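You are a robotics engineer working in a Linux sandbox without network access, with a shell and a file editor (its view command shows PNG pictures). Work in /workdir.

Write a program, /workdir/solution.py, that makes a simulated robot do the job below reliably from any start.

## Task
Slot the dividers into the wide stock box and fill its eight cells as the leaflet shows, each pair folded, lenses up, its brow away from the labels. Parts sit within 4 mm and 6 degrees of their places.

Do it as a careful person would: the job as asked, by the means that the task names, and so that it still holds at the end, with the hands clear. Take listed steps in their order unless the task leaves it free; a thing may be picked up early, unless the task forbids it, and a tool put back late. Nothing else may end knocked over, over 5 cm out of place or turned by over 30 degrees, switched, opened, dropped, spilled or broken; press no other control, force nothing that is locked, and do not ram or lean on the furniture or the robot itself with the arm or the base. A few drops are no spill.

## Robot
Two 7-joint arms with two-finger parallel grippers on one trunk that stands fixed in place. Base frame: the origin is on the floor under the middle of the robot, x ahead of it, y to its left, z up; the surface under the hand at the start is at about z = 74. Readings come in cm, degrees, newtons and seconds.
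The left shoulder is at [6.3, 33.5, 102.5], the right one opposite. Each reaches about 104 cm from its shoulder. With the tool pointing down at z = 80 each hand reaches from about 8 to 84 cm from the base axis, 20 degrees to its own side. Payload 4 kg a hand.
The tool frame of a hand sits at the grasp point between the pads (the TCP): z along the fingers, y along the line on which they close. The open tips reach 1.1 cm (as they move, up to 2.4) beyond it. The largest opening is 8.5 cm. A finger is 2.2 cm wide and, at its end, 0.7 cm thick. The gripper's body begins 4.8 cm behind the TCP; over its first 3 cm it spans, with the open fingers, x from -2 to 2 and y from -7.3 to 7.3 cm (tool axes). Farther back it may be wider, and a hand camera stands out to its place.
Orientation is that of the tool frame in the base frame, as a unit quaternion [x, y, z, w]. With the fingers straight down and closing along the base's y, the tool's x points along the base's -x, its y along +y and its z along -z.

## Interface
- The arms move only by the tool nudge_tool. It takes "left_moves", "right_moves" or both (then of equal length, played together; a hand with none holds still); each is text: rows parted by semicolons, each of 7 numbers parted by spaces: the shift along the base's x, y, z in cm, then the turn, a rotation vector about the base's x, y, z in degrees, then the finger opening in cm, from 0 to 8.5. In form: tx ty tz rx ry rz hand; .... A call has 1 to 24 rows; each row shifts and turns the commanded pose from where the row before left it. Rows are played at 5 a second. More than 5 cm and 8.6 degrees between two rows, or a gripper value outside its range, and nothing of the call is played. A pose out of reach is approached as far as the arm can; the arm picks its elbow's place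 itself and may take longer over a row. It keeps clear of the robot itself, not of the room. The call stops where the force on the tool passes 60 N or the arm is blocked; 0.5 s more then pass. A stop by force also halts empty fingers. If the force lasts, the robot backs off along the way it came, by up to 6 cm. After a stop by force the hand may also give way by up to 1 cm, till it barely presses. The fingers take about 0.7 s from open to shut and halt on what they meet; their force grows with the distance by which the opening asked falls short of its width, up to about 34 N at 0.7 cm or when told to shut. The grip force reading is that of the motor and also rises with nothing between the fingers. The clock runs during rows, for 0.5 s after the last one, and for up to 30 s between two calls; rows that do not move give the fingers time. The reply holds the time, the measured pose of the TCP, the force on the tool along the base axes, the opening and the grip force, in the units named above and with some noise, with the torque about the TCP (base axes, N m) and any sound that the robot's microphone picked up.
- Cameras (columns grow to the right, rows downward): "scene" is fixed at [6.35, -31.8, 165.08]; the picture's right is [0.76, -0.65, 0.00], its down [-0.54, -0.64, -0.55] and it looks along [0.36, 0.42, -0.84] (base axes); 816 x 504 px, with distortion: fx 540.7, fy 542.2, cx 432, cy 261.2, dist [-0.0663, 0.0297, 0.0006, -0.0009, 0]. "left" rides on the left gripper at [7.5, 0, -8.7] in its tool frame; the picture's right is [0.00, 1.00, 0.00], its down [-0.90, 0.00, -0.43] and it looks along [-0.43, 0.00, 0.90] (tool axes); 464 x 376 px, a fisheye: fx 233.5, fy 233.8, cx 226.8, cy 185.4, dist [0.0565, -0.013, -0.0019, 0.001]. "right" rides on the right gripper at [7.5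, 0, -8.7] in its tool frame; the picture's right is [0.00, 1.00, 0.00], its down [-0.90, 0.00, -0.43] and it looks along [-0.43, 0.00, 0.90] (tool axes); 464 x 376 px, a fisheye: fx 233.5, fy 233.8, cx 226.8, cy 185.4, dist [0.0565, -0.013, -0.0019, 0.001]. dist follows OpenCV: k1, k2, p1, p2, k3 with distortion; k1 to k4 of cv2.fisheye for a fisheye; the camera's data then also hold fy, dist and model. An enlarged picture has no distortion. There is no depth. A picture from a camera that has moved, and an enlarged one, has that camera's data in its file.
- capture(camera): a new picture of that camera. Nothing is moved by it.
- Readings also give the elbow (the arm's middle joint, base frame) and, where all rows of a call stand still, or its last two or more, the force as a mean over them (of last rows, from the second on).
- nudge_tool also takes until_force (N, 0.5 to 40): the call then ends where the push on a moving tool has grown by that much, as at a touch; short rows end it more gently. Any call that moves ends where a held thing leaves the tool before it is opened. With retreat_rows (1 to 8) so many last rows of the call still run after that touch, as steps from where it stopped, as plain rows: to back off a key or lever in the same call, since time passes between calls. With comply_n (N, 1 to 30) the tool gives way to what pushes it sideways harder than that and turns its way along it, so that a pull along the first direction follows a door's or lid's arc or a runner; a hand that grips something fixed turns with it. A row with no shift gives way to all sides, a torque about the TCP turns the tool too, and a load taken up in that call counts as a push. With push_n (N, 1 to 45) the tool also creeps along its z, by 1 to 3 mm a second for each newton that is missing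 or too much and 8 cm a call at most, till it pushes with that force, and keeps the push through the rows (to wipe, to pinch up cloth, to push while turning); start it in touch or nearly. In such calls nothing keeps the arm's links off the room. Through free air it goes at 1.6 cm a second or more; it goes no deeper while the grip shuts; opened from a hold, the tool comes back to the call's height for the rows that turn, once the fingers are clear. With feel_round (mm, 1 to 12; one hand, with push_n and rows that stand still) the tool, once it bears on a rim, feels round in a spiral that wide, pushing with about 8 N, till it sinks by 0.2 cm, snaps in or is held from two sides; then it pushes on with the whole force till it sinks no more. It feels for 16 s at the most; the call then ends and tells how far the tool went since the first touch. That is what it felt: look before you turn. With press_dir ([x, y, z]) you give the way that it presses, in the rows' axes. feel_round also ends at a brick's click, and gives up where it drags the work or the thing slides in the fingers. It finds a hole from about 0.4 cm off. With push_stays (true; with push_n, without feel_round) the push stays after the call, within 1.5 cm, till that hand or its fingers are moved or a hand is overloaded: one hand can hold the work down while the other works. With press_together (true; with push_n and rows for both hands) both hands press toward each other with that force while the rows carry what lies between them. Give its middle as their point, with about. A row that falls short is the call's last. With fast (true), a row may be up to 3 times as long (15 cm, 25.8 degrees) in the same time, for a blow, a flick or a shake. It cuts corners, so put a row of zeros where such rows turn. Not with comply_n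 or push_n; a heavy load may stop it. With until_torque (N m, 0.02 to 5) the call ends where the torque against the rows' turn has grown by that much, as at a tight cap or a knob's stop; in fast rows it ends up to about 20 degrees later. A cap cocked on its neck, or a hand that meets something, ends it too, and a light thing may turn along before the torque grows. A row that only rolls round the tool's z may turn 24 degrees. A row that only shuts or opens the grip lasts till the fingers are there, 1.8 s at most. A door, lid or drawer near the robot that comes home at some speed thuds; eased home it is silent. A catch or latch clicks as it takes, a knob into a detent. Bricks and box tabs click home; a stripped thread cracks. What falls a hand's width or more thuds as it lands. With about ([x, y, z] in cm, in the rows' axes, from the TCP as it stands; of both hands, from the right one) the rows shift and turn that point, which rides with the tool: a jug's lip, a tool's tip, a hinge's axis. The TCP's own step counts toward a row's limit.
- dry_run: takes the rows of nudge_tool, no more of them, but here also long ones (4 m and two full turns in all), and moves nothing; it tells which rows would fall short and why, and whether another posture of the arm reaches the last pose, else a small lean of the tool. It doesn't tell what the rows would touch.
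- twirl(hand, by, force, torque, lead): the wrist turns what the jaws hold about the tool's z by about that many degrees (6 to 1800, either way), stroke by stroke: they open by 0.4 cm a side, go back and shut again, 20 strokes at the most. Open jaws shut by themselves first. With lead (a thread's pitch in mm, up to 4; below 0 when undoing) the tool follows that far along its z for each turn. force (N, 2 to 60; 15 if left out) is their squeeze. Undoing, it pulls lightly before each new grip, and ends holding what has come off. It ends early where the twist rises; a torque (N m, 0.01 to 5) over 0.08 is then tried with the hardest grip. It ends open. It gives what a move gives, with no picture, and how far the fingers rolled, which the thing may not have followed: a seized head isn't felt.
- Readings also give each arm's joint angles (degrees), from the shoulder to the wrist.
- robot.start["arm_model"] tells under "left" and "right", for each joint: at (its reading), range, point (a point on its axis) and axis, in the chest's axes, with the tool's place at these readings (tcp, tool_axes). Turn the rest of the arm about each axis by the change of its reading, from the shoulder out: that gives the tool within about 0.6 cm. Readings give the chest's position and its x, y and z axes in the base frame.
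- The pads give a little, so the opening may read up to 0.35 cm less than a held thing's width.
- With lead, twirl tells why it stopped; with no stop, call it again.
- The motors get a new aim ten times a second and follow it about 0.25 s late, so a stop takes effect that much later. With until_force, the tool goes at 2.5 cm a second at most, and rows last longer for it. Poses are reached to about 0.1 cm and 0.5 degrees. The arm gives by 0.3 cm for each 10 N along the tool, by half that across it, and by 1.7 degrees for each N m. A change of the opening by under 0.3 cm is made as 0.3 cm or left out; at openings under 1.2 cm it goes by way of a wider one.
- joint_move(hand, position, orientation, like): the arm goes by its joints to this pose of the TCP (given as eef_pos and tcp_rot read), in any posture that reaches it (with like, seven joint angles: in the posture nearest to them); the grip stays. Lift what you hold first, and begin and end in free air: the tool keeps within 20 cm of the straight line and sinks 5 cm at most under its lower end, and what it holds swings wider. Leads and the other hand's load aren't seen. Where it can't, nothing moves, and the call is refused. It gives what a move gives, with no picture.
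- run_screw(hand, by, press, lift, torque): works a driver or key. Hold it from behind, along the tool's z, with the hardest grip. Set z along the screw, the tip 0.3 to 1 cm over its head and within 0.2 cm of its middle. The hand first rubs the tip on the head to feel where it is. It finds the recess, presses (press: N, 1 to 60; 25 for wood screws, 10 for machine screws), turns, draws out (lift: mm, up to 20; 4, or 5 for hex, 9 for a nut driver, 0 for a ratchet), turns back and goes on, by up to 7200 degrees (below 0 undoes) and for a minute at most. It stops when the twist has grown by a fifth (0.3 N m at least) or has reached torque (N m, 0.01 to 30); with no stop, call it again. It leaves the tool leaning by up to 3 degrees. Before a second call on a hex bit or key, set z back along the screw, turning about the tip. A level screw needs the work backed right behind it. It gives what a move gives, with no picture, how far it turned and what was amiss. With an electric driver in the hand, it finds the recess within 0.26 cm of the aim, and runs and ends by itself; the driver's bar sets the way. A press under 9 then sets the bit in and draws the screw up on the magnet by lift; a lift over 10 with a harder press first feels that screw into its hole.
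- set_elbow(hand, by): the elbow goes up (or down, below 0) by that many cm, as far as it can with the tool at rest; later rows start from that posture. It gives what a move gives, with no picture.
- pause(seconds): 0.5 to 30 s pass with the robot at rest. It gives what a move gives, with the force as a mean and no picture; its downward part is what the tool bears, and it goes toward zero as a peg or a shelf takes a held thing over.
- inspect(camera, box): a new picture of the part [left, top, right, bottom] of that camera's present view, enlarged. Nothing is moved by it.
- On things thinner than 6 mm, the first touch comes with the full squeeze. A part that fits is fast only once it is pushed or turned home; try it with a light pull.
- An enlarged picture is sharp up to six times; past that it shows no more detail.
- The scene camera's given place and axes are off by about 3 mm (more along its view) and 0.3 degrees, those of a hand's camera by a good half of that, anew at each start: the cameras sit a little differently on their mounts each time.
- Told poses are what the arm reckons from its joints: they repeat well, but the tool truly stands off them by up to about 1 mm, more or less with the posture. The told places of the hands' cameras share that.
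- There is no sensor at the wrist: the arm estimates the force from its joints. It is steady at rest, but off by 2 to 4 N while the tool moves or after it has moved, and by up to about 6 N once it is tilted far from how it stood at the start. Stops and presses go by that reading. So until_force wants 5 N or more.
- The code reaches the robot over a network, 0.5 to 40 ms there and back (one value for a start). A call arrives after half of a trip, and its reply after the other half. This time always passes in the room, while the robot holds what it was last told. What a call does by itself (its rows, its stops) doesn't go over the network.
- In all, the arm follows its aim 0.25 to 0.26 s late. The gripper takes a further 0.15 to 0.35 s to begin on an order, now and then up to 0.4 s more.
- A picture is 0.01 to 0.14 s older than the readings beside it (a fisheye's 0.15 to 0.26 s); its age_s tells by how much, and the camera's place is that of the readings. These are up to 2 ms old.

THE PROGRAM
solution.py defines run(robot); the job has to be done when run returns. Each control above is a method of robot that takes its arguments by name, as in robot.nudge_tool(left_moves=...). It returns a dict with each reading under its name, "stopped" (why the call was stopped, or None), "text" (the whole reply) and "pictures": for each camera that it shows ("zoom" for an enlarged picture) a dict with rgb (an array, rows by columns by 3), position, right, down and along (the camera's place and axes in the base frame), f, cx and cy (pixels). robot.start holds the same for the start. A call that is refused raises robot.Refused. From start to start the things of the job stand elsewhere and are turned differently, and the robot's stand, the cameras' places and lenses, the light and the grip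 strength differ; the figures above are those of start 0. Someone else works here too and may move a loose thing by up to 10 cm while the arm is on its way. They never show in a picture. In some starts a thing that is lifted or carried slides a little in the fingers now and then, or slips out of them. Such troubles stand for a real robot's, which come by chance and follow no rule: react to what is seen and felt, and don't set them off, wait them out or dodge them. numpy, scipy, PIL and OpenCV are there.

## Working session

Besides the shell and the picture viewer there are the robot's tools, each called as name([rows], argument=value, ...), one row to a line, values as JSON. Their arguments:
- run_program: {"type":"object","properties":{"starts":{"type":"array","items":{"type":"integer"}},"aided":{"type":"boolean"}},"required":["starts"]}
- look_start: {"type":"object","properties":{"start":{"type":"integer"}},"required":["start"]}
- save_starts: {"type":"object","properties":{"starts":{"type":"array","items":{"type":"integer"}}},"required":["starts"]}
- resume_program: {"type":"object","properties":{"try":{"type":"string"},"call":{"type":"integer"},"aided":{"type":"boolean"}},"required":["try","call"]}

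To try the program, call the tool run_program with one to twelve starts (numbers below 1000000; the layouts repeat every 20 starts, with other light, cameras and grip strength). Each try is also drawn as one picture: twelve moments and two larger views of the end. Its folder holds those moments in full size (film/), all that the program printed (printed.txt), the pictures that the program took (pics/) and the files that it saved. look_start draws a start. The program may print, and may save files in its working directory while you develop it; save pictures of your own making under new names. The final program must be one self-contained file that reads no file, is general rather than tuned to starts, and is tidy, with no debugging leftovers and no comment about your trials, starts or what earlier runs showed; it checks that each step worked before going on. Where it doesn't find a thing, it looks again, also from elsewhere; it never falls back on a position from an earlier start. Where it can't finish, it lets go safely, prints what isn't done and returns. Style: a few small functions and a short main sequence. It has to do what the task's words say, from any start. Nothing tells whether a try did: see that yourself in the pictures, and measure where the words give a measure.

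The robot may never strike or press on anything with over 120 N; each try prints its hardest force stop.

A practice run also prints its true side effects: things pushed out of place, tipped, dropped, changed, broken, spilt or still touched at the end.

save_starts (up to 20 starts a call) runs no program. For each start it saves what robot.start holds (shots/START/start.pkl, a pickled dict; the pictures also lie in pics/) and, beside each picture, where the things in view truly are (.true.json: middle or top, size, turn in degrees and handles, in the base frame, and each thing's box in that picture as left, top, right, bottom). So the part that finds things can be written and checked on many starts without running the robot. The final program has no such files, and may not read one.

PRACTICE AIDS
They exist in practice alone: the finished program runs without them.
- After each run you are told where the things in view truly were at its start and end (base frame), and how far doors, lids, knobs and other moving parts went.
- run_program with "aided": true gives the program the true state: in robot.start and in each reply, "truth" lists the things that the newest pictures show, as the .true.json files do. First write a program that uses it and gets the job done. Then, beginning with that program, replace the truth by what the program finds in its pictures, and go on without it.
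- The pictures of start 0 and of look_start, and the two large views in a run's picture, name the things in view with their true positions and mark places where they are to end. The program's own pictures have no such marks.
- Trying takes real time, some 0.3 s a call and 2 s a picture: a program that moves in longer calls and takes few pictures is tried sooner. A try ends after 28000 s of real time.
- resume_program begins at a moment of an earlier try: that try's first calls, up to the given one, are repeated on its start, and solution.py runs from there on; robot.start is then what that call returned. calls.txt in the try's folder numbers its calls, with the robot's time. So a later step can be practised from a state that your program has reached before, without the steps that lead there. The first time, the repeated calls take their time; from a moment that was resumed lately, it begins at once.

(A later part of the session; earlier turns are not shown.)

View /tmp/m0.png

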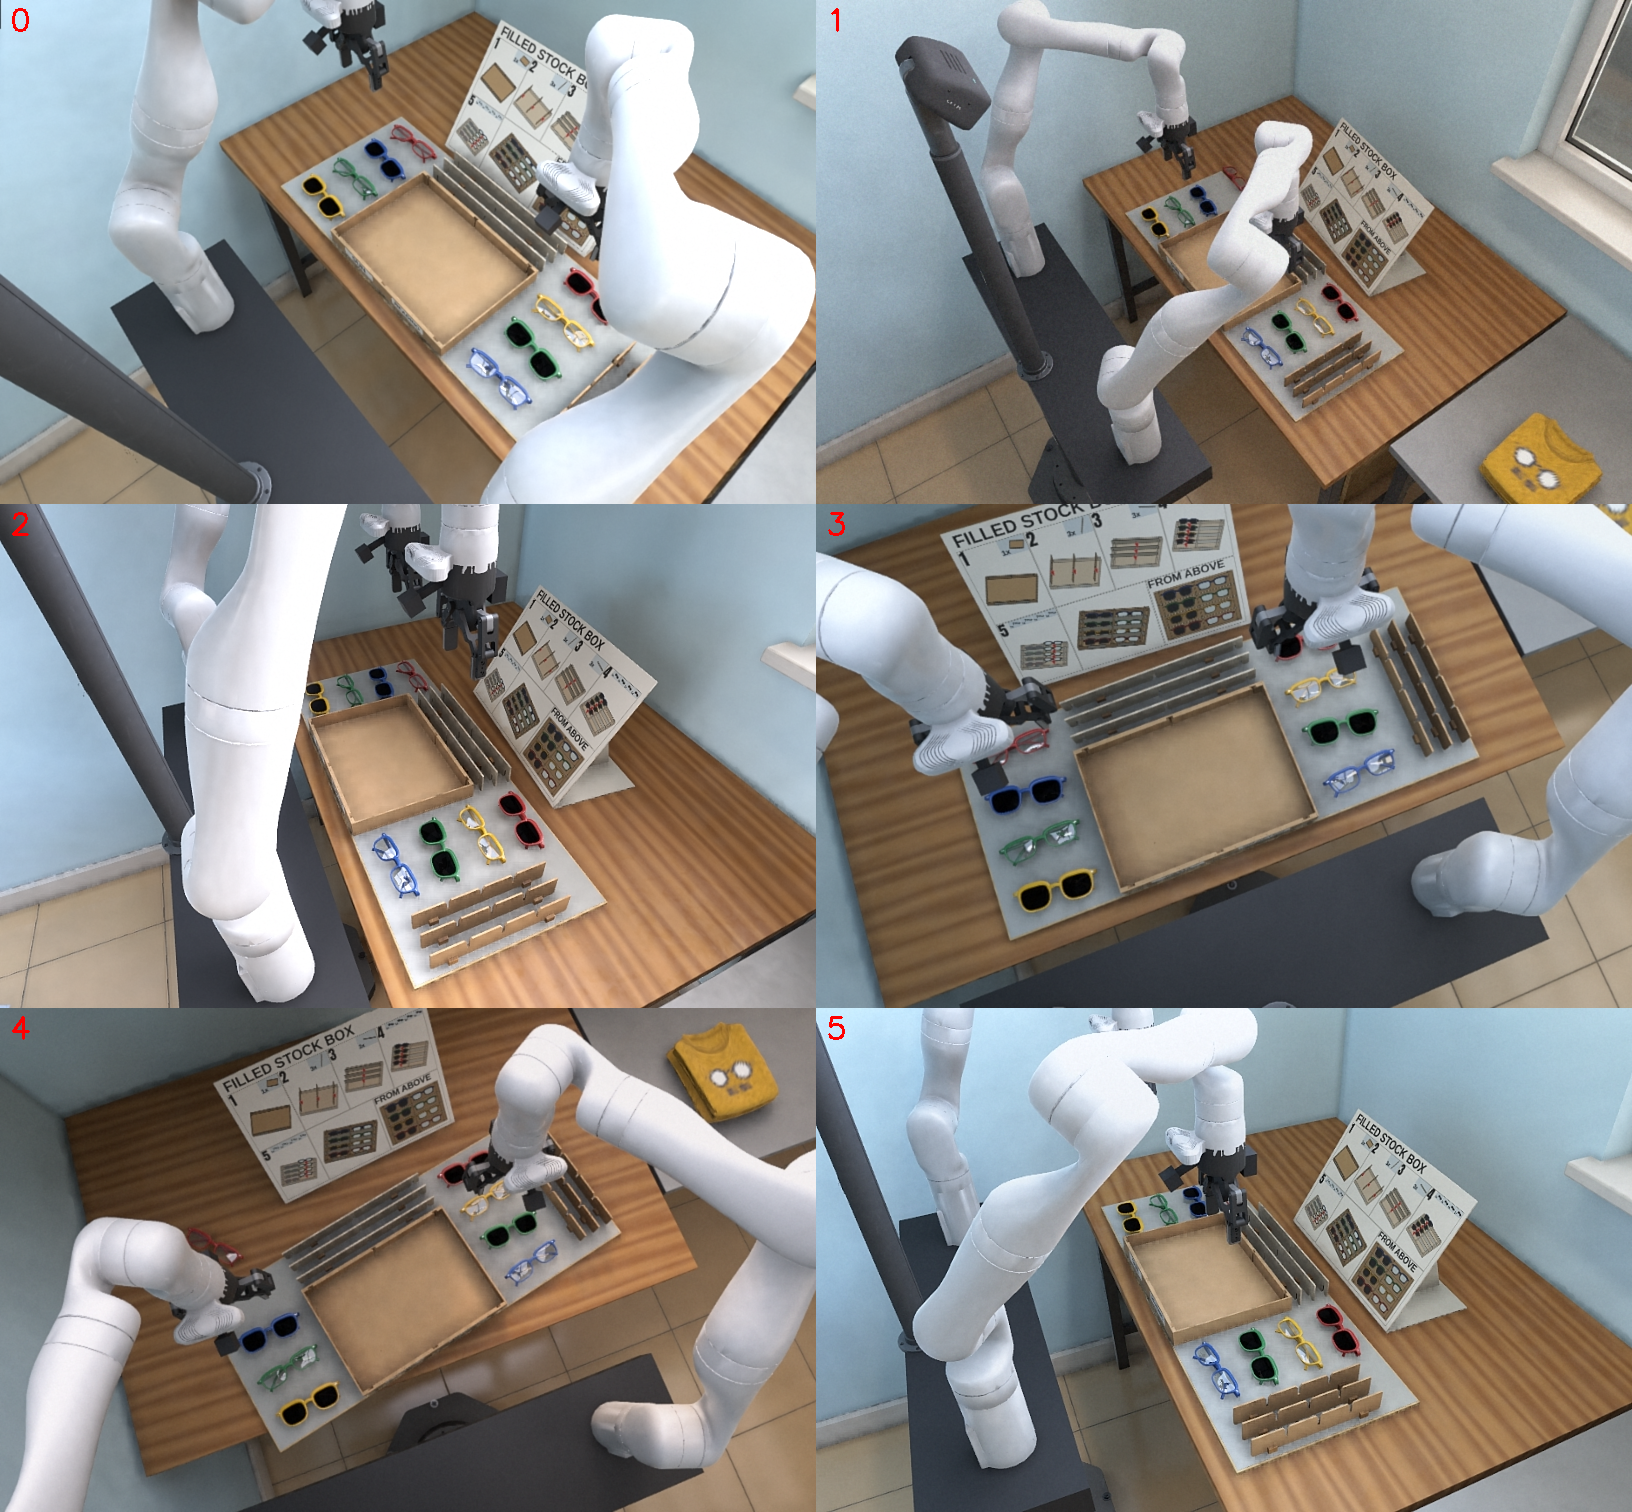

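View /tmp/m2.png

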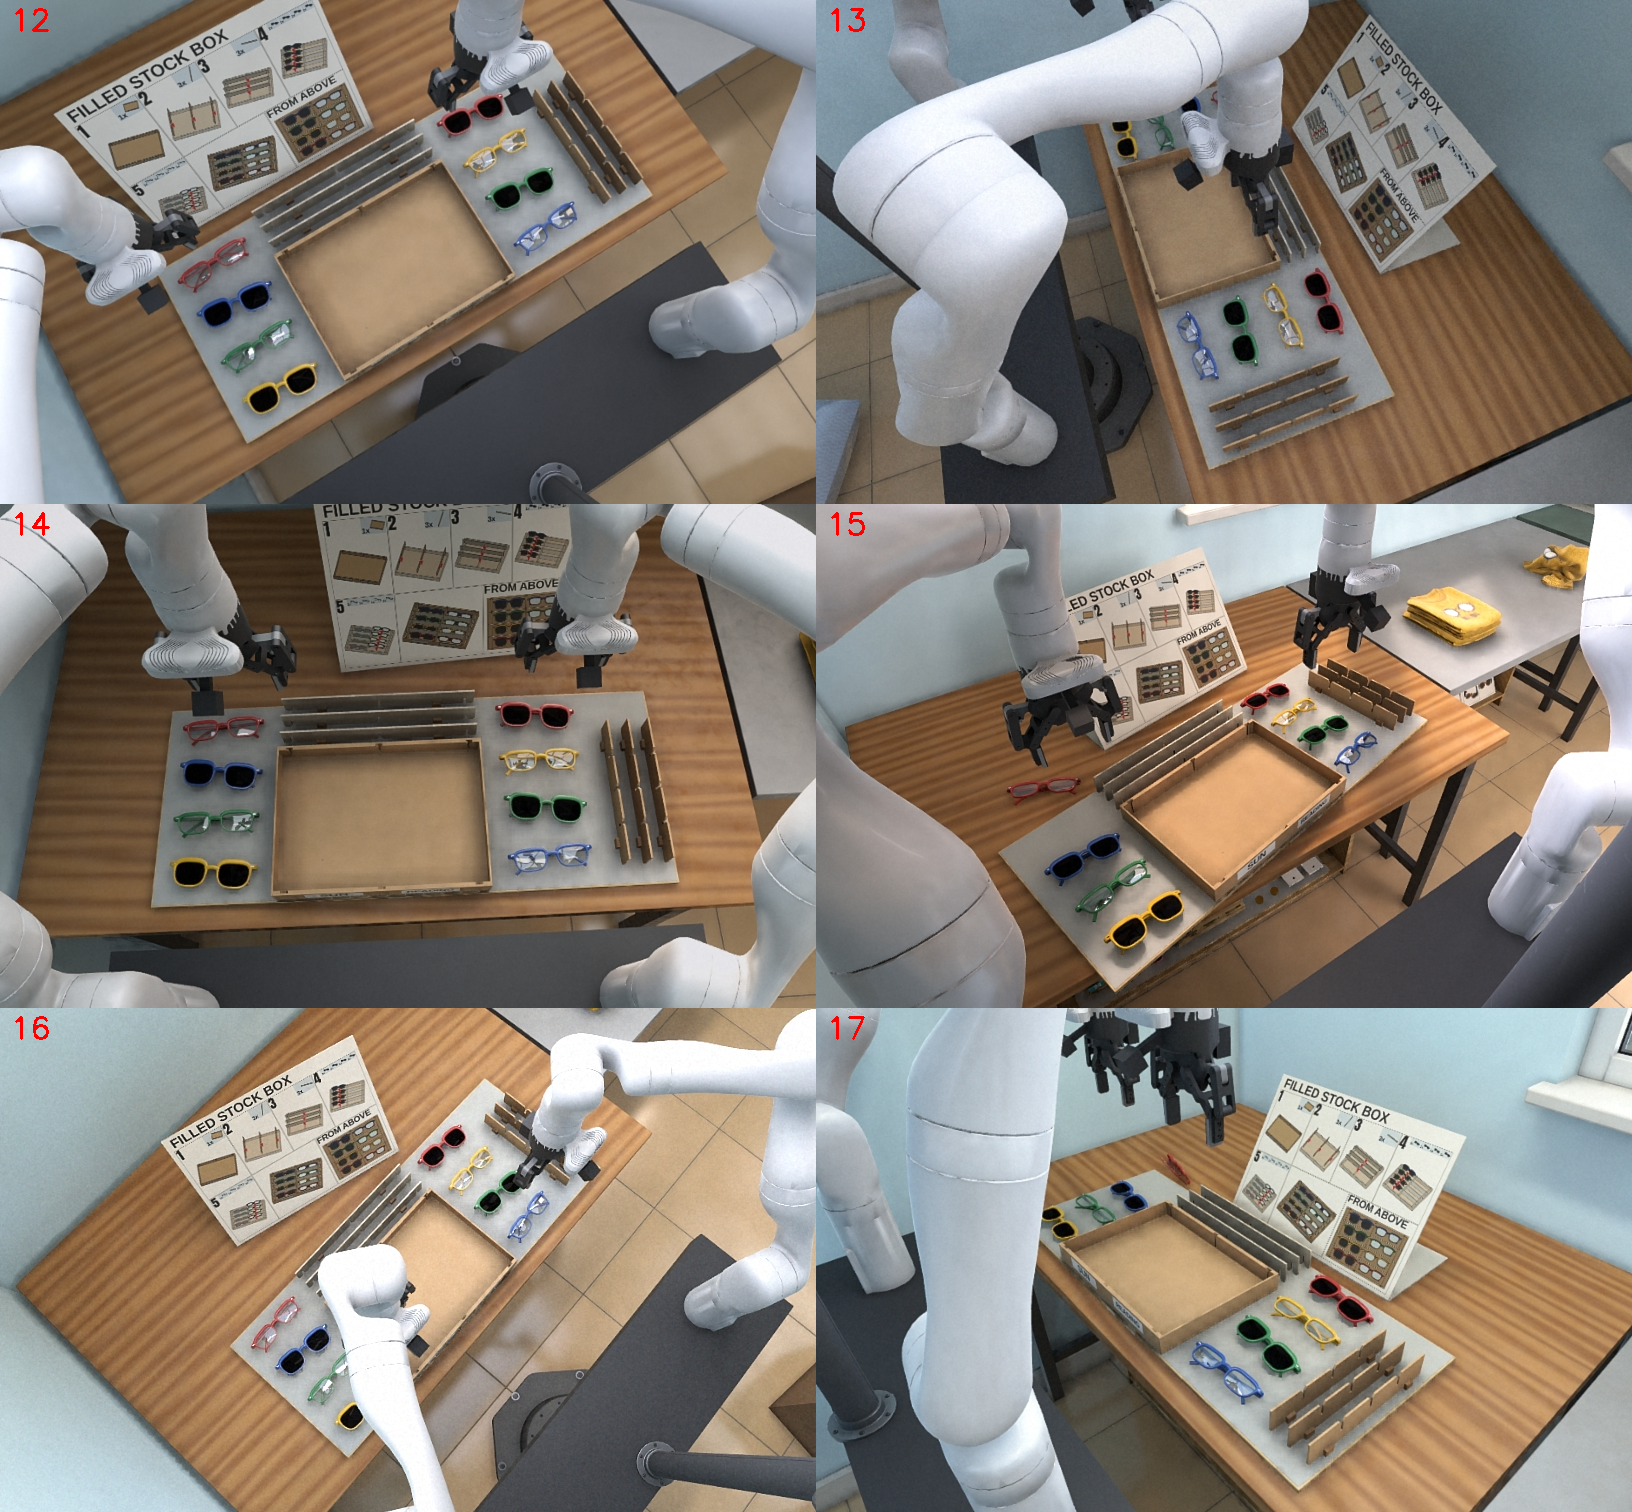

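```bash
cd /workdir; cat > solution.py <<'E'
import numpy as np, cv2, pickle
def run(robot):
    r = robot.inspect(camera="scene", box=[110, 0, 450, 200])
    print(r["text"]); print({k:(v if k!='rgb' else v.shape) for k,v in r["pictures"]["zoom"].items()})
    r = robot.inspect(camera="scene", box=[310, 50, 440, 150])
    r = robot.inspect(camera="scene", box=[190, 90, 340, 190])
    r = robot.inspect(camera="scene", box=[130, 20, 290, 120])
    r = robot.inspect(camera="scene", box=[260, 0, 430, 90])
    r = robot.inspect(camera="scene", box=[230, 130, 520, 400])
    print(robot.start.keys())
    print(robot.start.get("truth"))
E
```

```text
(no output)
```

run_program(starts=[3], aided=true)

```text
start 3: the program ran to its end; ended at 0 s after 6 calls; force stops 0; side effects: none; picture: runs/003_start3/film.png
truly, at the start (base frame, cm): brown divider middle [38.0, -39.7, 77.0], turned 0.0 degrees; white divider middle [50.1, -1.3, 77.0], turned -90.0 degrees; brown divider middle [38.0, -43.2, 77.0], turned 0.0 degrees; white divider middle [53.2, -1.3, 77.0], turned -90.0 degrees; brown divider middle [38.0, -46.7, 77.0], turned 0.0 degrees; white divider middle [56.3, -1.3, 77.0], turned -90.0 degrees; red sunglasses middle [52.3, -28.1, 76.2], turned -94.0 degrees; yellow sunglasses middle [27.4, 25.5, 76.2], turned -94.0 degrees; green sunglasses middle [35.7, -28.1, 76.2], turned -96.0 degrees; blue sunglasses middle [44.0, 25.5, 76.2], turned -96.0 degrees; red reading glasses middle [52.4, 25.5, 76.2], turned -85.0 degrees; yellow reading glasses middle [44.1, -28.1, 76.2], turned -88.0 degrees; green reading glasses middle [35.8, 25.5, 76.2], turned -88.0 degrees; blue reading glasses middle [27.5, -28.1, 76.2], turned -85.0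 degrees; right temple arm middle [44.6, -27.5, 75.7], turned to 87.6 degrees (shut 88.0, open 0.0); right temple arm middle [36.3, 26.1, 75.7], turned to 87.6 degrees (shut 88.0, open 0.0)
truly, at the end (base frame, cm): brown divider middle [38.0, -39.7, 77.0], turned 0.0 degrees; white divider middle [50.1, -1.3, 77.0], turned -90.0 degrees; brown divider middle [38.0, -43.2, 77.0], turned 0.0 degrees; white divider middle [53.2, -1.3, 77.0], turned -90.0 degrees; brown divider middle [38.0, -46.7, 77.0], turned 0.0 degrees; white divider middle [56.3, -1.3, 77.0], turned -90.0 degrees; red sunglasses middle [52.3, -28.1, 76.2], turned -94.0 degrees; yellow sunglasses middle [27.4, 25.5, 76.2], turned -94.0 degrees; green sunglasses middle [35.7, -28.1, 76.2], turned -96.0 degrees; blue sunglasses middle [44.0, 25.5, 76.2], turned -96.0 degrees; red reading glasses middle [52.4, 25.5, 76.2], turned -85.0 degrees; yellow reading glasses middle [44.1, -28.1, 76.2], turned -88.0 degrees; green reading glasses middle [35.8, 25.5, 76.2], turned -88.0 degrees; blue reading glasses middle [27.5, -28.1, 76.2], turned -85.0 degrees; right temple arm middle [44.9, 26.0, 75.7], turned to 87.6 degrees (shut 88.0, open 0.0); left temple arm middle [44.8, 25.0, 75.1], turned to 85.0 degrees (shut 85.0, open 0.0)
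truly, parts that move: right temple arm turns from 88 (shut) to 0 (open) degrees: 87.6 at the start, 87.6 to 87.6 on the way, 87.6 at the end; right temple arm turns from 88 (shut) to 0 (open) degrees: 87.6 at the start, 87.6 to 87.6 on the way, 87.6 at the end; right temple arm turns from 88 (shut) to 0 (open) degrees: 87.6 at the start, 87.6 to 87.6 on the way, 87.6 at the end; left temple arm turns from 85 (shut) to 0 (open) degrees: 85 at the start, 85 to 85 on the way, 85 at the end
right_tcp_rot', 'right_ft_force', 'right_torque', 'right_gripper_width', 'right_gripper_force', 'right_joint angles', 'right_elbow', 'chest position', 'chest axes', 'truth', 'pictures', 'arm_model'])
[{'name': 'brown divider', 'centre': [38.0, -39.7, 77.0], 'size': [23.9, 0.3, 4.2], 'yaw': 0.0, 'tilt': 0, 'foot_top_z': [74.9, 79.1]}, {'name': 'white divider', 'centre': [50.1, -1.3, 77.0], 'size': [32.9, 0.3, 4.2], 'yaw': -90.0, 'tilt': 0, 'foot_top_z': [74.9, 79.1]}, {'name': 'brown divider', 'centre': [38.0, -43.2, 77.0], 'size': [23.9, 0.3, 4.2], 'yaw': 0.0, 'tilt': 0, 'foot_top_z': [74.9, 79.1]}, {'name': 'white divider', 'centre': [53.2, -1.3, 77.0], 'size': [32.9, 0.3, 4.2], 'yaw': -90.0, 'tilt': 0, 'foot_top_z': [74.9, 79.1]}, {'name': 'brown divider', 'centre': [38.0, -46.7, 77.0], 'size': [23.9, 0.3, 4.2], 'yaw': 0.0, 'tilt': 0, 'foot_top_z': [74.9, 79.1]}, {'name': 'white divider', 'centre': [56.3, -1.3, 77.0], 'size': [32.9, 0.3, 4.2], 'yaw': -90.0, 'tilt': 0, 'foot_top_z': [74.9, 79.1]}, {'name': 'red sunglasses', 'centre': [52.3, -28.1, 76.2], 'size': [13.7, 4.4, 1.6], 'yaw': -94.0, 'tilt': 5, 'foot_top_z': [74.8, 77.6]}, {'name': 'yellow sunglasses', 'centre': [27.4, 25.5, 76.2], 'size': [13.7, 4.4, 1.6], 'yaw': -94.0, 'tilt': 5, 'foot_top_z': [74.8, 77.6]}, {'name': 'green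 sunglasses', 'centre': [35.7, -28.1, 76.2], 'size': [13.7, 4.4, 1.6], 'yaw': -96.0, 'tilt': 5, 'foot_top_z': [74.8, 77.6]}, {'name': 'blue sunglasses', 'centre': [44.0, 25.5, 76.2], 'size': [13.7, 4.4, 1.6], 'yaw': -96.0, 'tilt': 5, 'foot_top_z': [74.8, 77.6]}, {'name': 'red reading glasses', 'centre': [52.4, 25.5, 76.2], 'size': [13.7, 3.5, 1.6], 'yaw': -85.0, 'tilt': 5, 'foot_top_z': [74.8, 77.5]}, {'name': 'yellow reading glasses', 'centre': [44.1, -28.1, 76.2], 'size': [13.7, 3.5, 1.6], 'yaw': -88.0, 'tilt': 5, 'foot_top_z': [74.8, 77.5]}, {'name': 'green reading glasses', 'centre': [35.8, 25.5, 76.2], 'size': [13.7, 3.5, 1.6], 'yaw': -88.0, 'tilt': 5, 'foot_top_z': [74.8, 77.5]}, {'name': 'blue reading glasses', 'centre': [27.5, -28.1, 76.2], 'size': [13.7, 3.5, 1.6], 'yaw': -85.0, 'tilt': 5, 'foot_top_z': [74.8, 77.5]}, {'name': 'right temple arm', 'centre': [44.6, -27.5, 75.7], 'moves': 'turns', 'axis': [-1.0, -0.03, -0.04], 'pivot': [44.9, -21.3, 76.3], 'now': 87.6, 'shut_open': [88.0, 0.0]}, {'name': 'right temple arm', 'centre': [36.3, 26.1, 75.7], 'moves': 'turns', 'axis': [-1.0, -0.03, -0.04], 'pivot': [36.6, 32.3, 76.3], 'now': 87.6, 'shut_open': [88.0, 0.0]}]
```

```bash
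cd /workdir; ls -R runs/003_start3; cat runs/003_start3/printed.txt | head -30 | cut -c1-400; cat runs/003_start3/calls.txt
```

```text
runs/003_start3:
calls.txt
film
film.png
pics
printed.txt
solution.py

runs/003_start3/film:
00_0s.png
01_0s.png
02_0s.png
03_0s.png
04_0s.png
05_0s.png
06_0s.png
07_0s.png
08_0s.png
09_0s.png
10_0s.png
11_0s.png

runs/003_start3/pics:
000_left.json
000_left.png
000_right.json
000_right.png
000_scene.json
000_scene.png
001_zoom.json
001_zoom.png
002_zoom.json
002_zoom.png
003_zoom.json
003_zoom.png
004_zoom.json
004_zoom.png
005_zoom.json
005_zoom.png
006_zoom.json
006_zoom.png
2.35 times; it has an f, cx and cy of its own
{'position': array([ 13.39,  -2.35, 180.34]), 'right': array([-0.3603, -0.9328,  0.    ]), 'down': array([-0.9084,  0.3509, -0.2273]), 'along': array([ 0.212 , -0.0819, -0.9738]), 'f': 1492.8, 'cx': 772.9, 'cy': 636.5, 'age_s': 0.106, 'rgb': (504, 816, 3)}
dict_keys(['stopped', 'text', 't', 'left_eef_pos', 'left_tcp_rot', 'left_ft_force', 'left_torque', 'left_gripper_width', 'left_gripper_force', 'left_joint angles', 'left_elbow', 'right_eef_pos', 'right_tcp_rot', 'right_ft_force', 'right_torque', 'right_gripper_width', 'right_gripper_force', 'right_joint angles', 'right_elbow', 'chest position', 'chest axes', 'truth', 'pictures', 'arm_model'])
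[{'name': 'brown divider', 'centre': [38.0, -39.7, 77.0], 'size': [23.9, 0.3, 4.2], 'yaw': 0.0, 'tilt': 0, 'foot_top_z': [74.9, 79.1]}, {'name': 'white divider', 'centre': [50.1, -1.3, 77.0], 'size': [32.9, 0.3, 4.2], 'yaw': -90.0, 'tilt': 0, 'foot_top_z': [74.9, 79.1]}, {'name': 'brown divider', 'centre': [38.0, -43.2, 77.0], 'size': [23.9, 0.3, 4.2], 'yaw': 0.0, 'tilt': 0, 'foot_top_z': [74.9, 7
1 0.0 s inspect
2 0.1 s inspect
3 0.1 s inspect
4 0.1 s inspect
5 0.2 s inspect
6 0.2 s inspect
```

View /workdir/runs/003_start3/film.png

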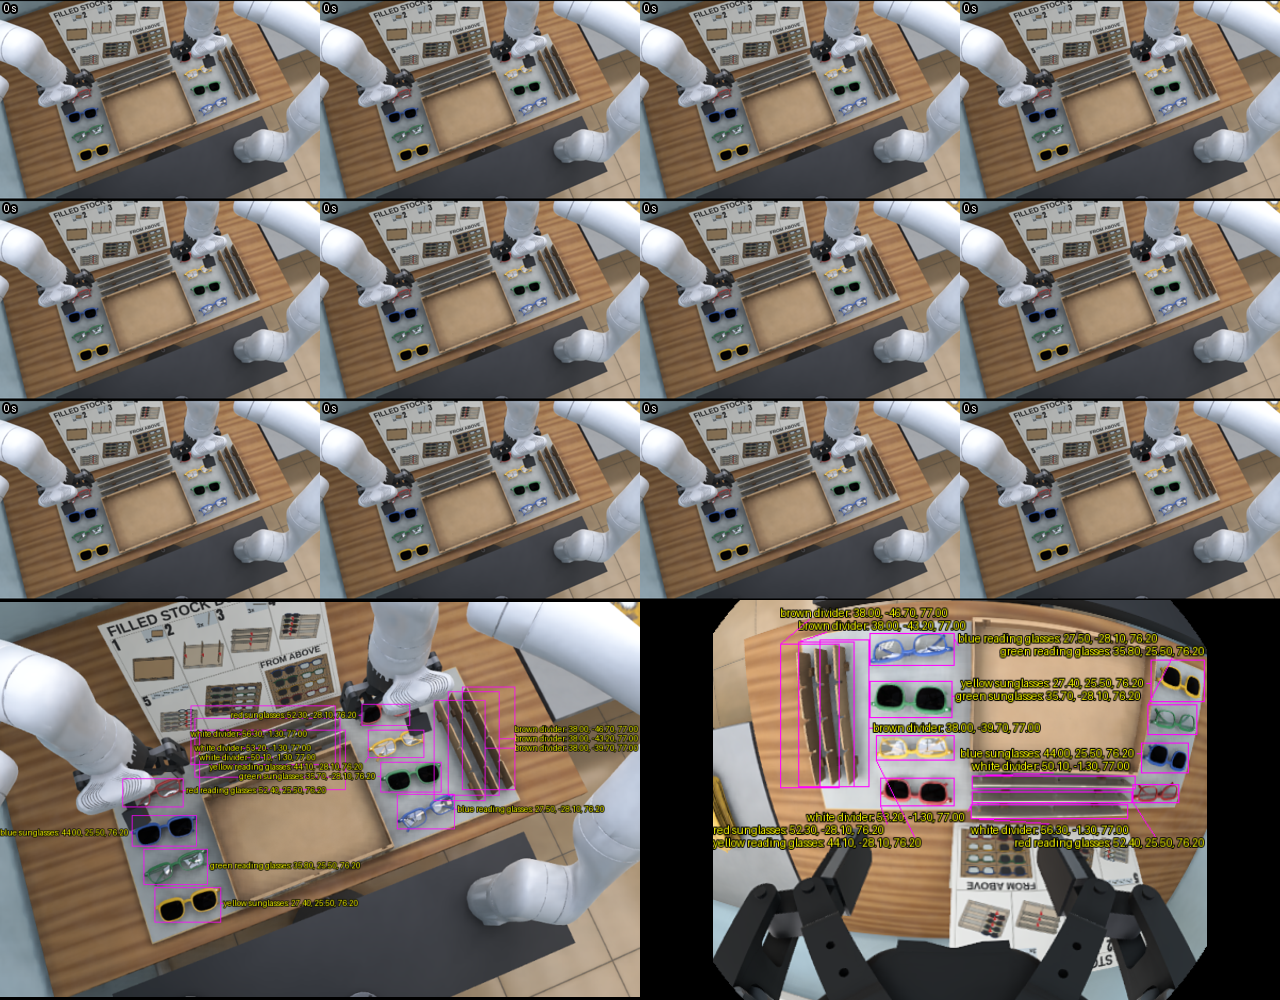

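```bash
cd /workdir; cat > /tmp/mont.py <<'E'
import sys,cv2,numpy as np
out=sys.argv[1]; cols=int(sys.argv[2]); fs=sys.argv[3:]
ims=[cv2.imread(f) for f in fs]
h=max(i.shape[0] for i in ims); w=max(i.shape[1] for i in ims)
rows=(len(ims)+cols-1)//cols
M=np.zeros((rows*h,cols*w,3),np.uint8)
for k,(i,f) in enumerate(zip(ims,fs)):
    cv2.putText(i,f.split('/')[-1][:-4],(4,14),0,0.5,(0,0,255),1)
    M[k//cols*h:k//cols*h+i.shape[0],k%cols*w:k%cols*w+i.shape[1]]=i
cv2.imwrite(out,M)
E
mkdir -p dev; cp /tmp/mont.py dev/; python3 dev/mont.py /tmp/a.png 2 runs/003_start3/pics/00[1-6]_zoom.png
```

```text
(no output)
```

View /tmp/a.png

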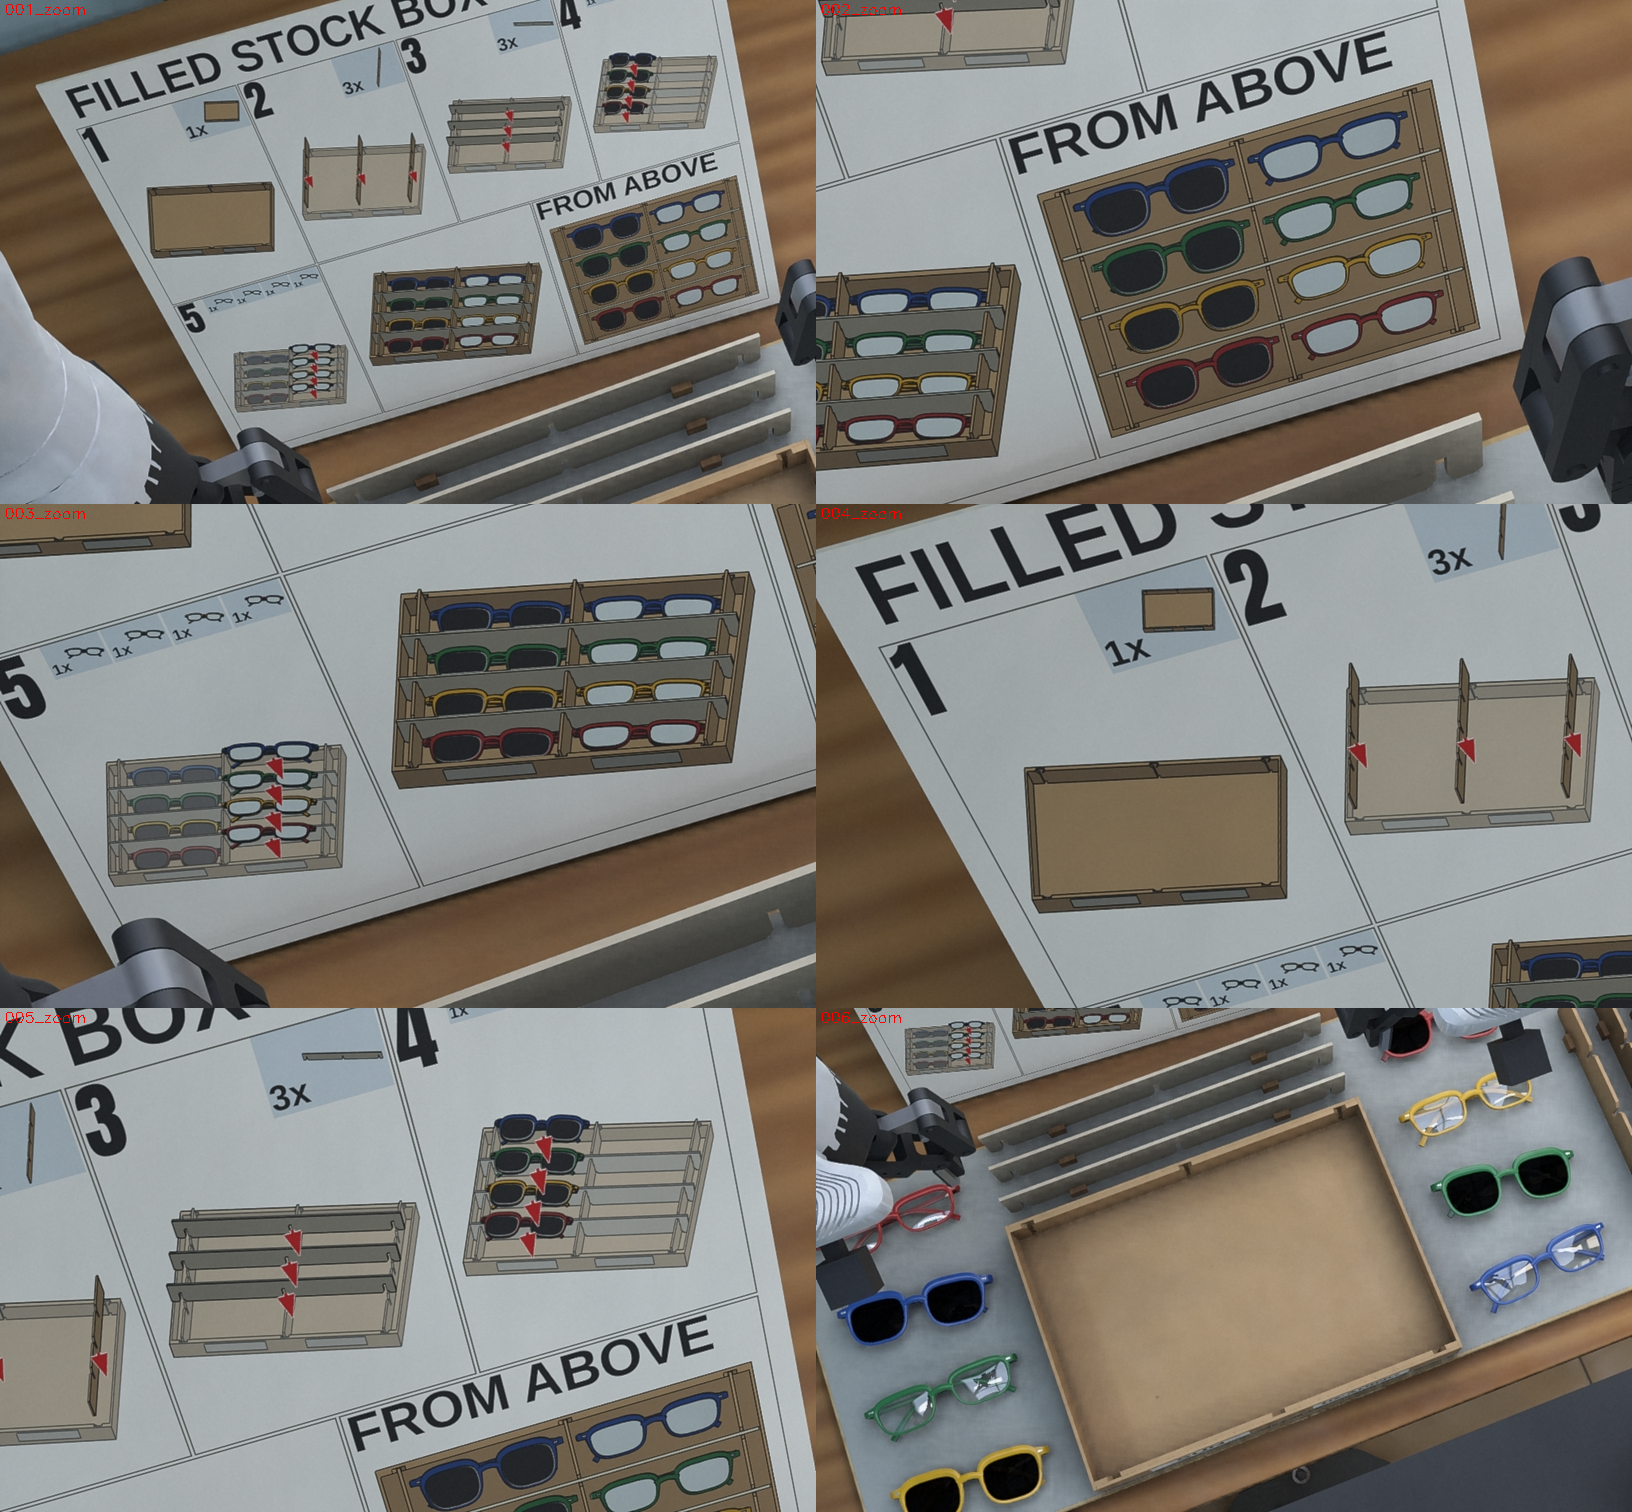

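```bash
cd /workdir; cat > dev/lib0.py <<'E'
import numpy as np, cv2, pickle, time
from scipy.spatial.transform import Rotation as Rot
DOWN = Rot.from_quat([0,1,0,0])
def ori(yaw=0, pitch=0, roll=0):
    # yaw about base z; pitch about tool y ; roll about tool x
    return Rot.from_euler('z',yaw,degrees=True)*DOWN*Rot.from_euler('YX',[pitch,roll],degrees=True)
class Arm:
    def __init__(s, robot, name):
        s.robot=robot; s.name=name; s.grip=robot.start[name+'_gripper_width']; s.grip=min(8.5,s.grip)
        s.read(robot.start)
    def read(s,r):
        s.r=r; s.p=np.array(r[s.name+'_eef_pos'],float); s.R=Rot.from_quat(r[s.name+'_tcp_rot'])
        s.f=np.array(r[s.name+'_ft_force']); s.tq=np.array(r[s.name+'_torque']); s.w=r[s.name+'_gripper_width']
    def rows(s,p=None,R=None,grip=None,step=4.0,turn=8.0):
        p=s.p if p is None else np.array(p,float); R=s.R if R is None else R
        if grip is not None: s.grip=grip
        d=p-s.p; rv=(R*s.R.inv()).as_rotvec(degrees=True)
        n=int(max(1,np.ceil(np.linalg.norm(d)/step),np.ceil(np.linalg.norm(rv)/turn)))
        return [list(d/n)+list(rv/n)+[s.grip]]*n
    def play(s,rows,**kw):
        for i in range(0,len(rows),24):
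            txt='; '.join(' '.join('%.4f'%v for v in r) for r in rows[i:i+24])
            t=time.time()
            r=s.robot.nudge_tool(**{s.name+'_moves':txt},**kw); s.read(r)
            s.dt=time.time()-t
            if r['stopped']: print('STOP',r['stopped']); break
        return r
    def go(s,p=None,R=None,grip=None,step=4.0,turn=8.0,**kw):
        R0=s.R if R is None else R; p0=s.p if p is None else np.array(p,float)
        r=s.play(s.rows(p,R,grip,step,turn),**kw)
        print(s.name,'t',r['t'],'to',np.round(p0,2),'err',np.round(s.p-p0,2),np.round((s.R*R0.inv()).as_rotvec(degrees=True),2),'F',s.f,'T',s.tq,'w',s.w,r[s.name+'_gripper_force'],'J',r[s.name+'_joint angles'],'real %.1f'%s.dt)
        return r
    def look(s,target,dist,yaw=0,pitch=0,roll=0):
        R=ori(yaw,pitch,roll); ax=R.apply([-0.433,0,0.901])
        return s.go(np.array(target)-dist*ax-R.apply([7.5,0,-8.7]),R)
def fish_px(pic,P):
    d=np.atleast_2d(P)-pic['position']; x=d@pic['right']; y=d@pic['down']; z=d@pic['along']
    r=np.hypot(x,y); th=np.arctan2(r,z); k=pic['dist']
    td=th*(1+k[0]*th**2+k[1]*th**4+k[2]*th**6+k[3]*th**8)/np.maximum(r,1e-9)
    return np.c_[pic['f']*x*td+pic['cx'],pic['fy']*y*td+pic['cy']]
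E
cat > dev/e1.py <<'E'
def run(robot):
    L=Arm(robot,'left'); Rr=Arm(robot,'right')
    def zoom(h,P,half=39):
        pic=h.r['pictures'].get(h.name) or robot.capture(camera=h.name)['pictures'][h.name]
        u,v=fish_px(pic,P)[0]
        t=time.time()
        r=robot.inspect(camera=h.name,box=[int(u-half),int(v-half*0.81),int(u+half),int(v+half*0.81)])
        print('zoom',u,v,time.time()-t,r['text'][-200:],{k:(v if k!='rgb' else v.shape) for k,v in r["pictures"]["zoom"].items()})
    r=L.go([42,45,105],ori(0)); print(r['text']); print(r['pictures'].keys())
    Rr.look([35.5,-1.3,77],35,0,-15)
    robot.inspect(camera='right',box=[100,60,360,270])
    Rr.look([47.3,-1.3,78],24,0,0)
    zoom(Rr,[47.3,-1.3,78]); zoom(Rr,[47.3,13.5,78]); zoom(Rr,[47.3,-16,78])
    Rr.look([47.3,-1.3,78],24,0,-25.6)
    zoom(Rr,[47.3,-1.3,78]); zoom(Rr,[47.3,13.5,78]); zoom(Rr,[50,-1.3,78])
    Rr.look([35.7,-28.1,77],24,0,-25.6)
    zoom(Rr,[35.7,-28.1,77],80); zoom(Rr,[27.5,-28.1,77],80);zoom(Rr,[38,-43,77],120)
    Rr.look([35.7,-28.1,77],26,0,15)
    zoom(Rr,[35.7,-28.1,77],80); zoom(Rr,[27.5,-28.1,77],80)
    Rr.go(Rr.p+[0,0,5])
    Rr.look([38,-39.7,77],28,-90,15)
    zoom(Rr,[38,-39.7,77],120); zoom(Rr,[38,-39.7,77],39); zoom(Rr,[30,-39.7,77],39); zoom(Rr,[35.7,-28.1,77],70)
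    Rr.go(Rr.p+[0,0,8])
    Rr.look([40,-20,90],28,0,0)
    Rr.look([63,-12,82],28,0,25)
    zoom(Rr,[63,-12,82],100)
    Rr.look([50,-1.3,77],27,0,25)
    zoom(Rr,[50,-1.3,77],150)
E
cat dev/lib0.py dev/e1.py > solution.py
```

```text
(no output)
```

run_program(starts=[3])

```text
start 3: the program crashed; ended at 12 s after 24 calls; force stops 0; side effects: none; picture: runs/004_start3/film.png
truly, at the start (base frame, cm): brown divider middle [38.0, -39.7, 77.0], turned 0.0 degrees; white divider middle [50.1, -1.3, 77.0], turned -90.0 degrees; brown divider middle [38.0, -43.2, 77.0], turned 0.0 degrees; white divider middle [53.2, -1.3, 77.0], turned -90.0 degrees; brown divider middle [38.0, -46.7, 77.0], turned 0.0 degrees; white divider middle [56.3, -1.3, 77.0], turned -90.0 degrees; red sunglasses middle [52.3, -28.1, 76.2], turned -94.0 degrees; yellow sunglasses middle [27.4, 25.5, 76.2], turned -94.0 degrees; green sunglasses middle [35.7, -28.1, 76.2], turned -96.0 degrees; blue sunglasses middle [44.0, 25.5, 76.2], turned -96.0 degrees; red reading glasses middle [52.4, 25.5, 76.2], turned -85.0 degrees; yellow reading glasses middle [44.1, -28.1, 76.2], turned -88.0 degrees; green reading glasses middle [35.8, 25.5, 76.2], turned -88.0 degrees; blue reading glasses middle [27.5, -28.1, 76.2], turned -85.0 degrees; right temple arm middle [44.6, -27.5, 75.7], turned to 87.6 degrees (shut 88.0, open 0.0); right temple arm middle [36.3, 26.1, 75.7], turned to 87.6 degrees (shut 88.0, open 0.0)
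truly, at the end (base frame, cm): brown divider middle [38.0, -39.7, 77.0], turned 0.0 degrees; white divider middle [50.1, -1.3, 77.0], turned -90.0 degrees; brown divider middle [38.0, -43.2, 77.0], turned 0.0 degrees; white divider middle [53.2, -1.3, 77.0], turned -90.0 degrees; brown divider middle [38.0, -46.7, 77.0], turned 0.0 degrees; white divider middle [56.3, -1.3, 77.0], turned -90.0 degrees; red sunglasses middle [52.3, -28.1, 76.2], turned -94.0 degrees; yellow sunglasses middle [27.4, 25.5, 76.2], turned -94.0 degrees; green sunglasses middle [35.7, -28.1, 76.2], turned -96.0 degrees; blue sunglasses middle [44.0, 25.5, 76.2], turned -96.0 degrees; red reading glasses middle [52.4, 25.5, 76.2], turned -85.0 degrees; yellow reading glasses middle [44.1, -28.1, 76.2], turned -88.0 degrees; green reading glasses middle [35.8, 25.5, 76.2], turned -88.0 degrees; blue reading glasses middle [27.5, -28.1, 76.2], turned -85.0 degrees; right temple arm middle [27.9, -27.5, 75.7], turned to 87.6 degrees (shut 88.0, open 0.0); right temple arm middle [36.6, -27.6, 75.7], turned to 87.6 degrees (shut 88.0, open 0.0)
truly, parts that move: right temple arm turns from 88 (shut) to 0 (open) degrees: 87.6 at the start, 87.6 to 87.6 on the way, 87.6 at the end; right temple arm turns from 88 (shut) to 0 (open) degrees: 87.6 at the start, 87.6 to 87.6 on the way, 87.6 at the end; right temple arm turns from 88 (shut) to 0 (open) degrees: 87.6 at the start, 87.6 to 87.6 on the way, 87.6 at the end; left temple arm turns from 85 (shut) to 0 (open) degrees: 85 at the start, 85 to 85 on the way, 85 at the end; right temple arm turns from 88 (shut) to 0 (open) degrees: 87.6 at the start, 87.6 to 87.6 on the way, 87.6 at the end; right temple arm turns from 88 (shut) to 0 (open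) degrees: 87.6 at the start, 87.6 to 87.6 on the way, 87.6 at the end
 0.22, 'rgb': (464, 464, 3)}
zoom 356.49609543845236 186.9440818914727 0.8623261451721191 4.41 times; it has an f, cx and cy of its own {'position': array([28.48, -1.28, 93.04]), 'right': array([-0.0011,  1.    ,  0.0026]), 'down': array([ 0.6306, -0.0014,  0.7761]), 'along': array([ 0.7761,  0.0025, -0.6306]), 'f': 1030.3, 'cx': -415.6, 'cy': 226.0, 'age_s': 0.226, 'rgb': (464, 464, 3)}
zoom 226.15113906818334 202.43890067808198 0.7023293972015381 5.84 times; it has an f, cx and cy of its own {'position': array([28.51, -1.3 , 93.02]), 'right': array([-4.0e-04,  1.0e+00,  2.7e-03]), 'down': array([ 0.6306, -0.0019,  0.7761]), 'along': array([ 0.7761,  0.002 , -0.6306]), 'f': 1362.9, 'cx': 236.5, 'cy': 132.4, 'age_s': 0.233, 'rgb': (464, 464, 3)}
right t 11.9 to [ 27.51 -28.1   87.41] err [4.44 9.97 0.31] [ 0.03  0.19 -0.11] F [ 1.  -0.9  0.4] T [0.24 0.4  0.32] w 8.52 0.1 J [-2.2, 18.4, -62.0, 145.0, 77.2, 38.2, 54.9] real 3.4
zoom 120.82359913948724 155.60447569725187 1.2620570659637451 2.12 times; it has an f, cx and cy of its own {'position': array([ 21.35, -18.06,  92.32]), 'right': array([3.0e-04, 1.0e+00, 1.9e-03]), 'down': array([ 0.6305, -0.0017,  0.7762]), 'along': array([ 0.7762,  0.0011, -0.6305]), 'f': 496.0, 'cx': 521.2, 'cy': 319.3, 'age_s': 0.225, 'rgb': (464, 464, 3)}
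zoom 90.14013584380172 76.64485570608291 0.9844646453857422 1.02 times; it has an f, cx and cy of its own {'position': array([ 21.36, -18.06,  92.32]), 'right': array([2.e-04, 1.e+00, 2.e-03]), 'down': array([ 0.6305, -0.0017,  0.7762]), 'along': array([ 0.7762,  0.0011, -0.6305]), 'f': 238.0, 'cx': 510.2, 'cy': 510.2, 'age_s': 0.232, 'rgb': (464, 464, 3)}
Traceback (most recent call last):
  File "solution.py", line 57, in run
    zoom(Rr,[35.7,-28.1,77],80); zoom(Rr,[27.5,-28.1,77],80);zoom(Rr,[38,-43,77],120)
                                                             ~~~~^^^^^^^^^^^^^^^^^^^^
  File "solution.py", line 47, in zoom
    r=robot.inspect(camera=h.name,box=[int(u-half),int(v-half*0.81),int(u+half),int(v+half*0.81)])
Refused: -94 is not a number from 0 to 464
```

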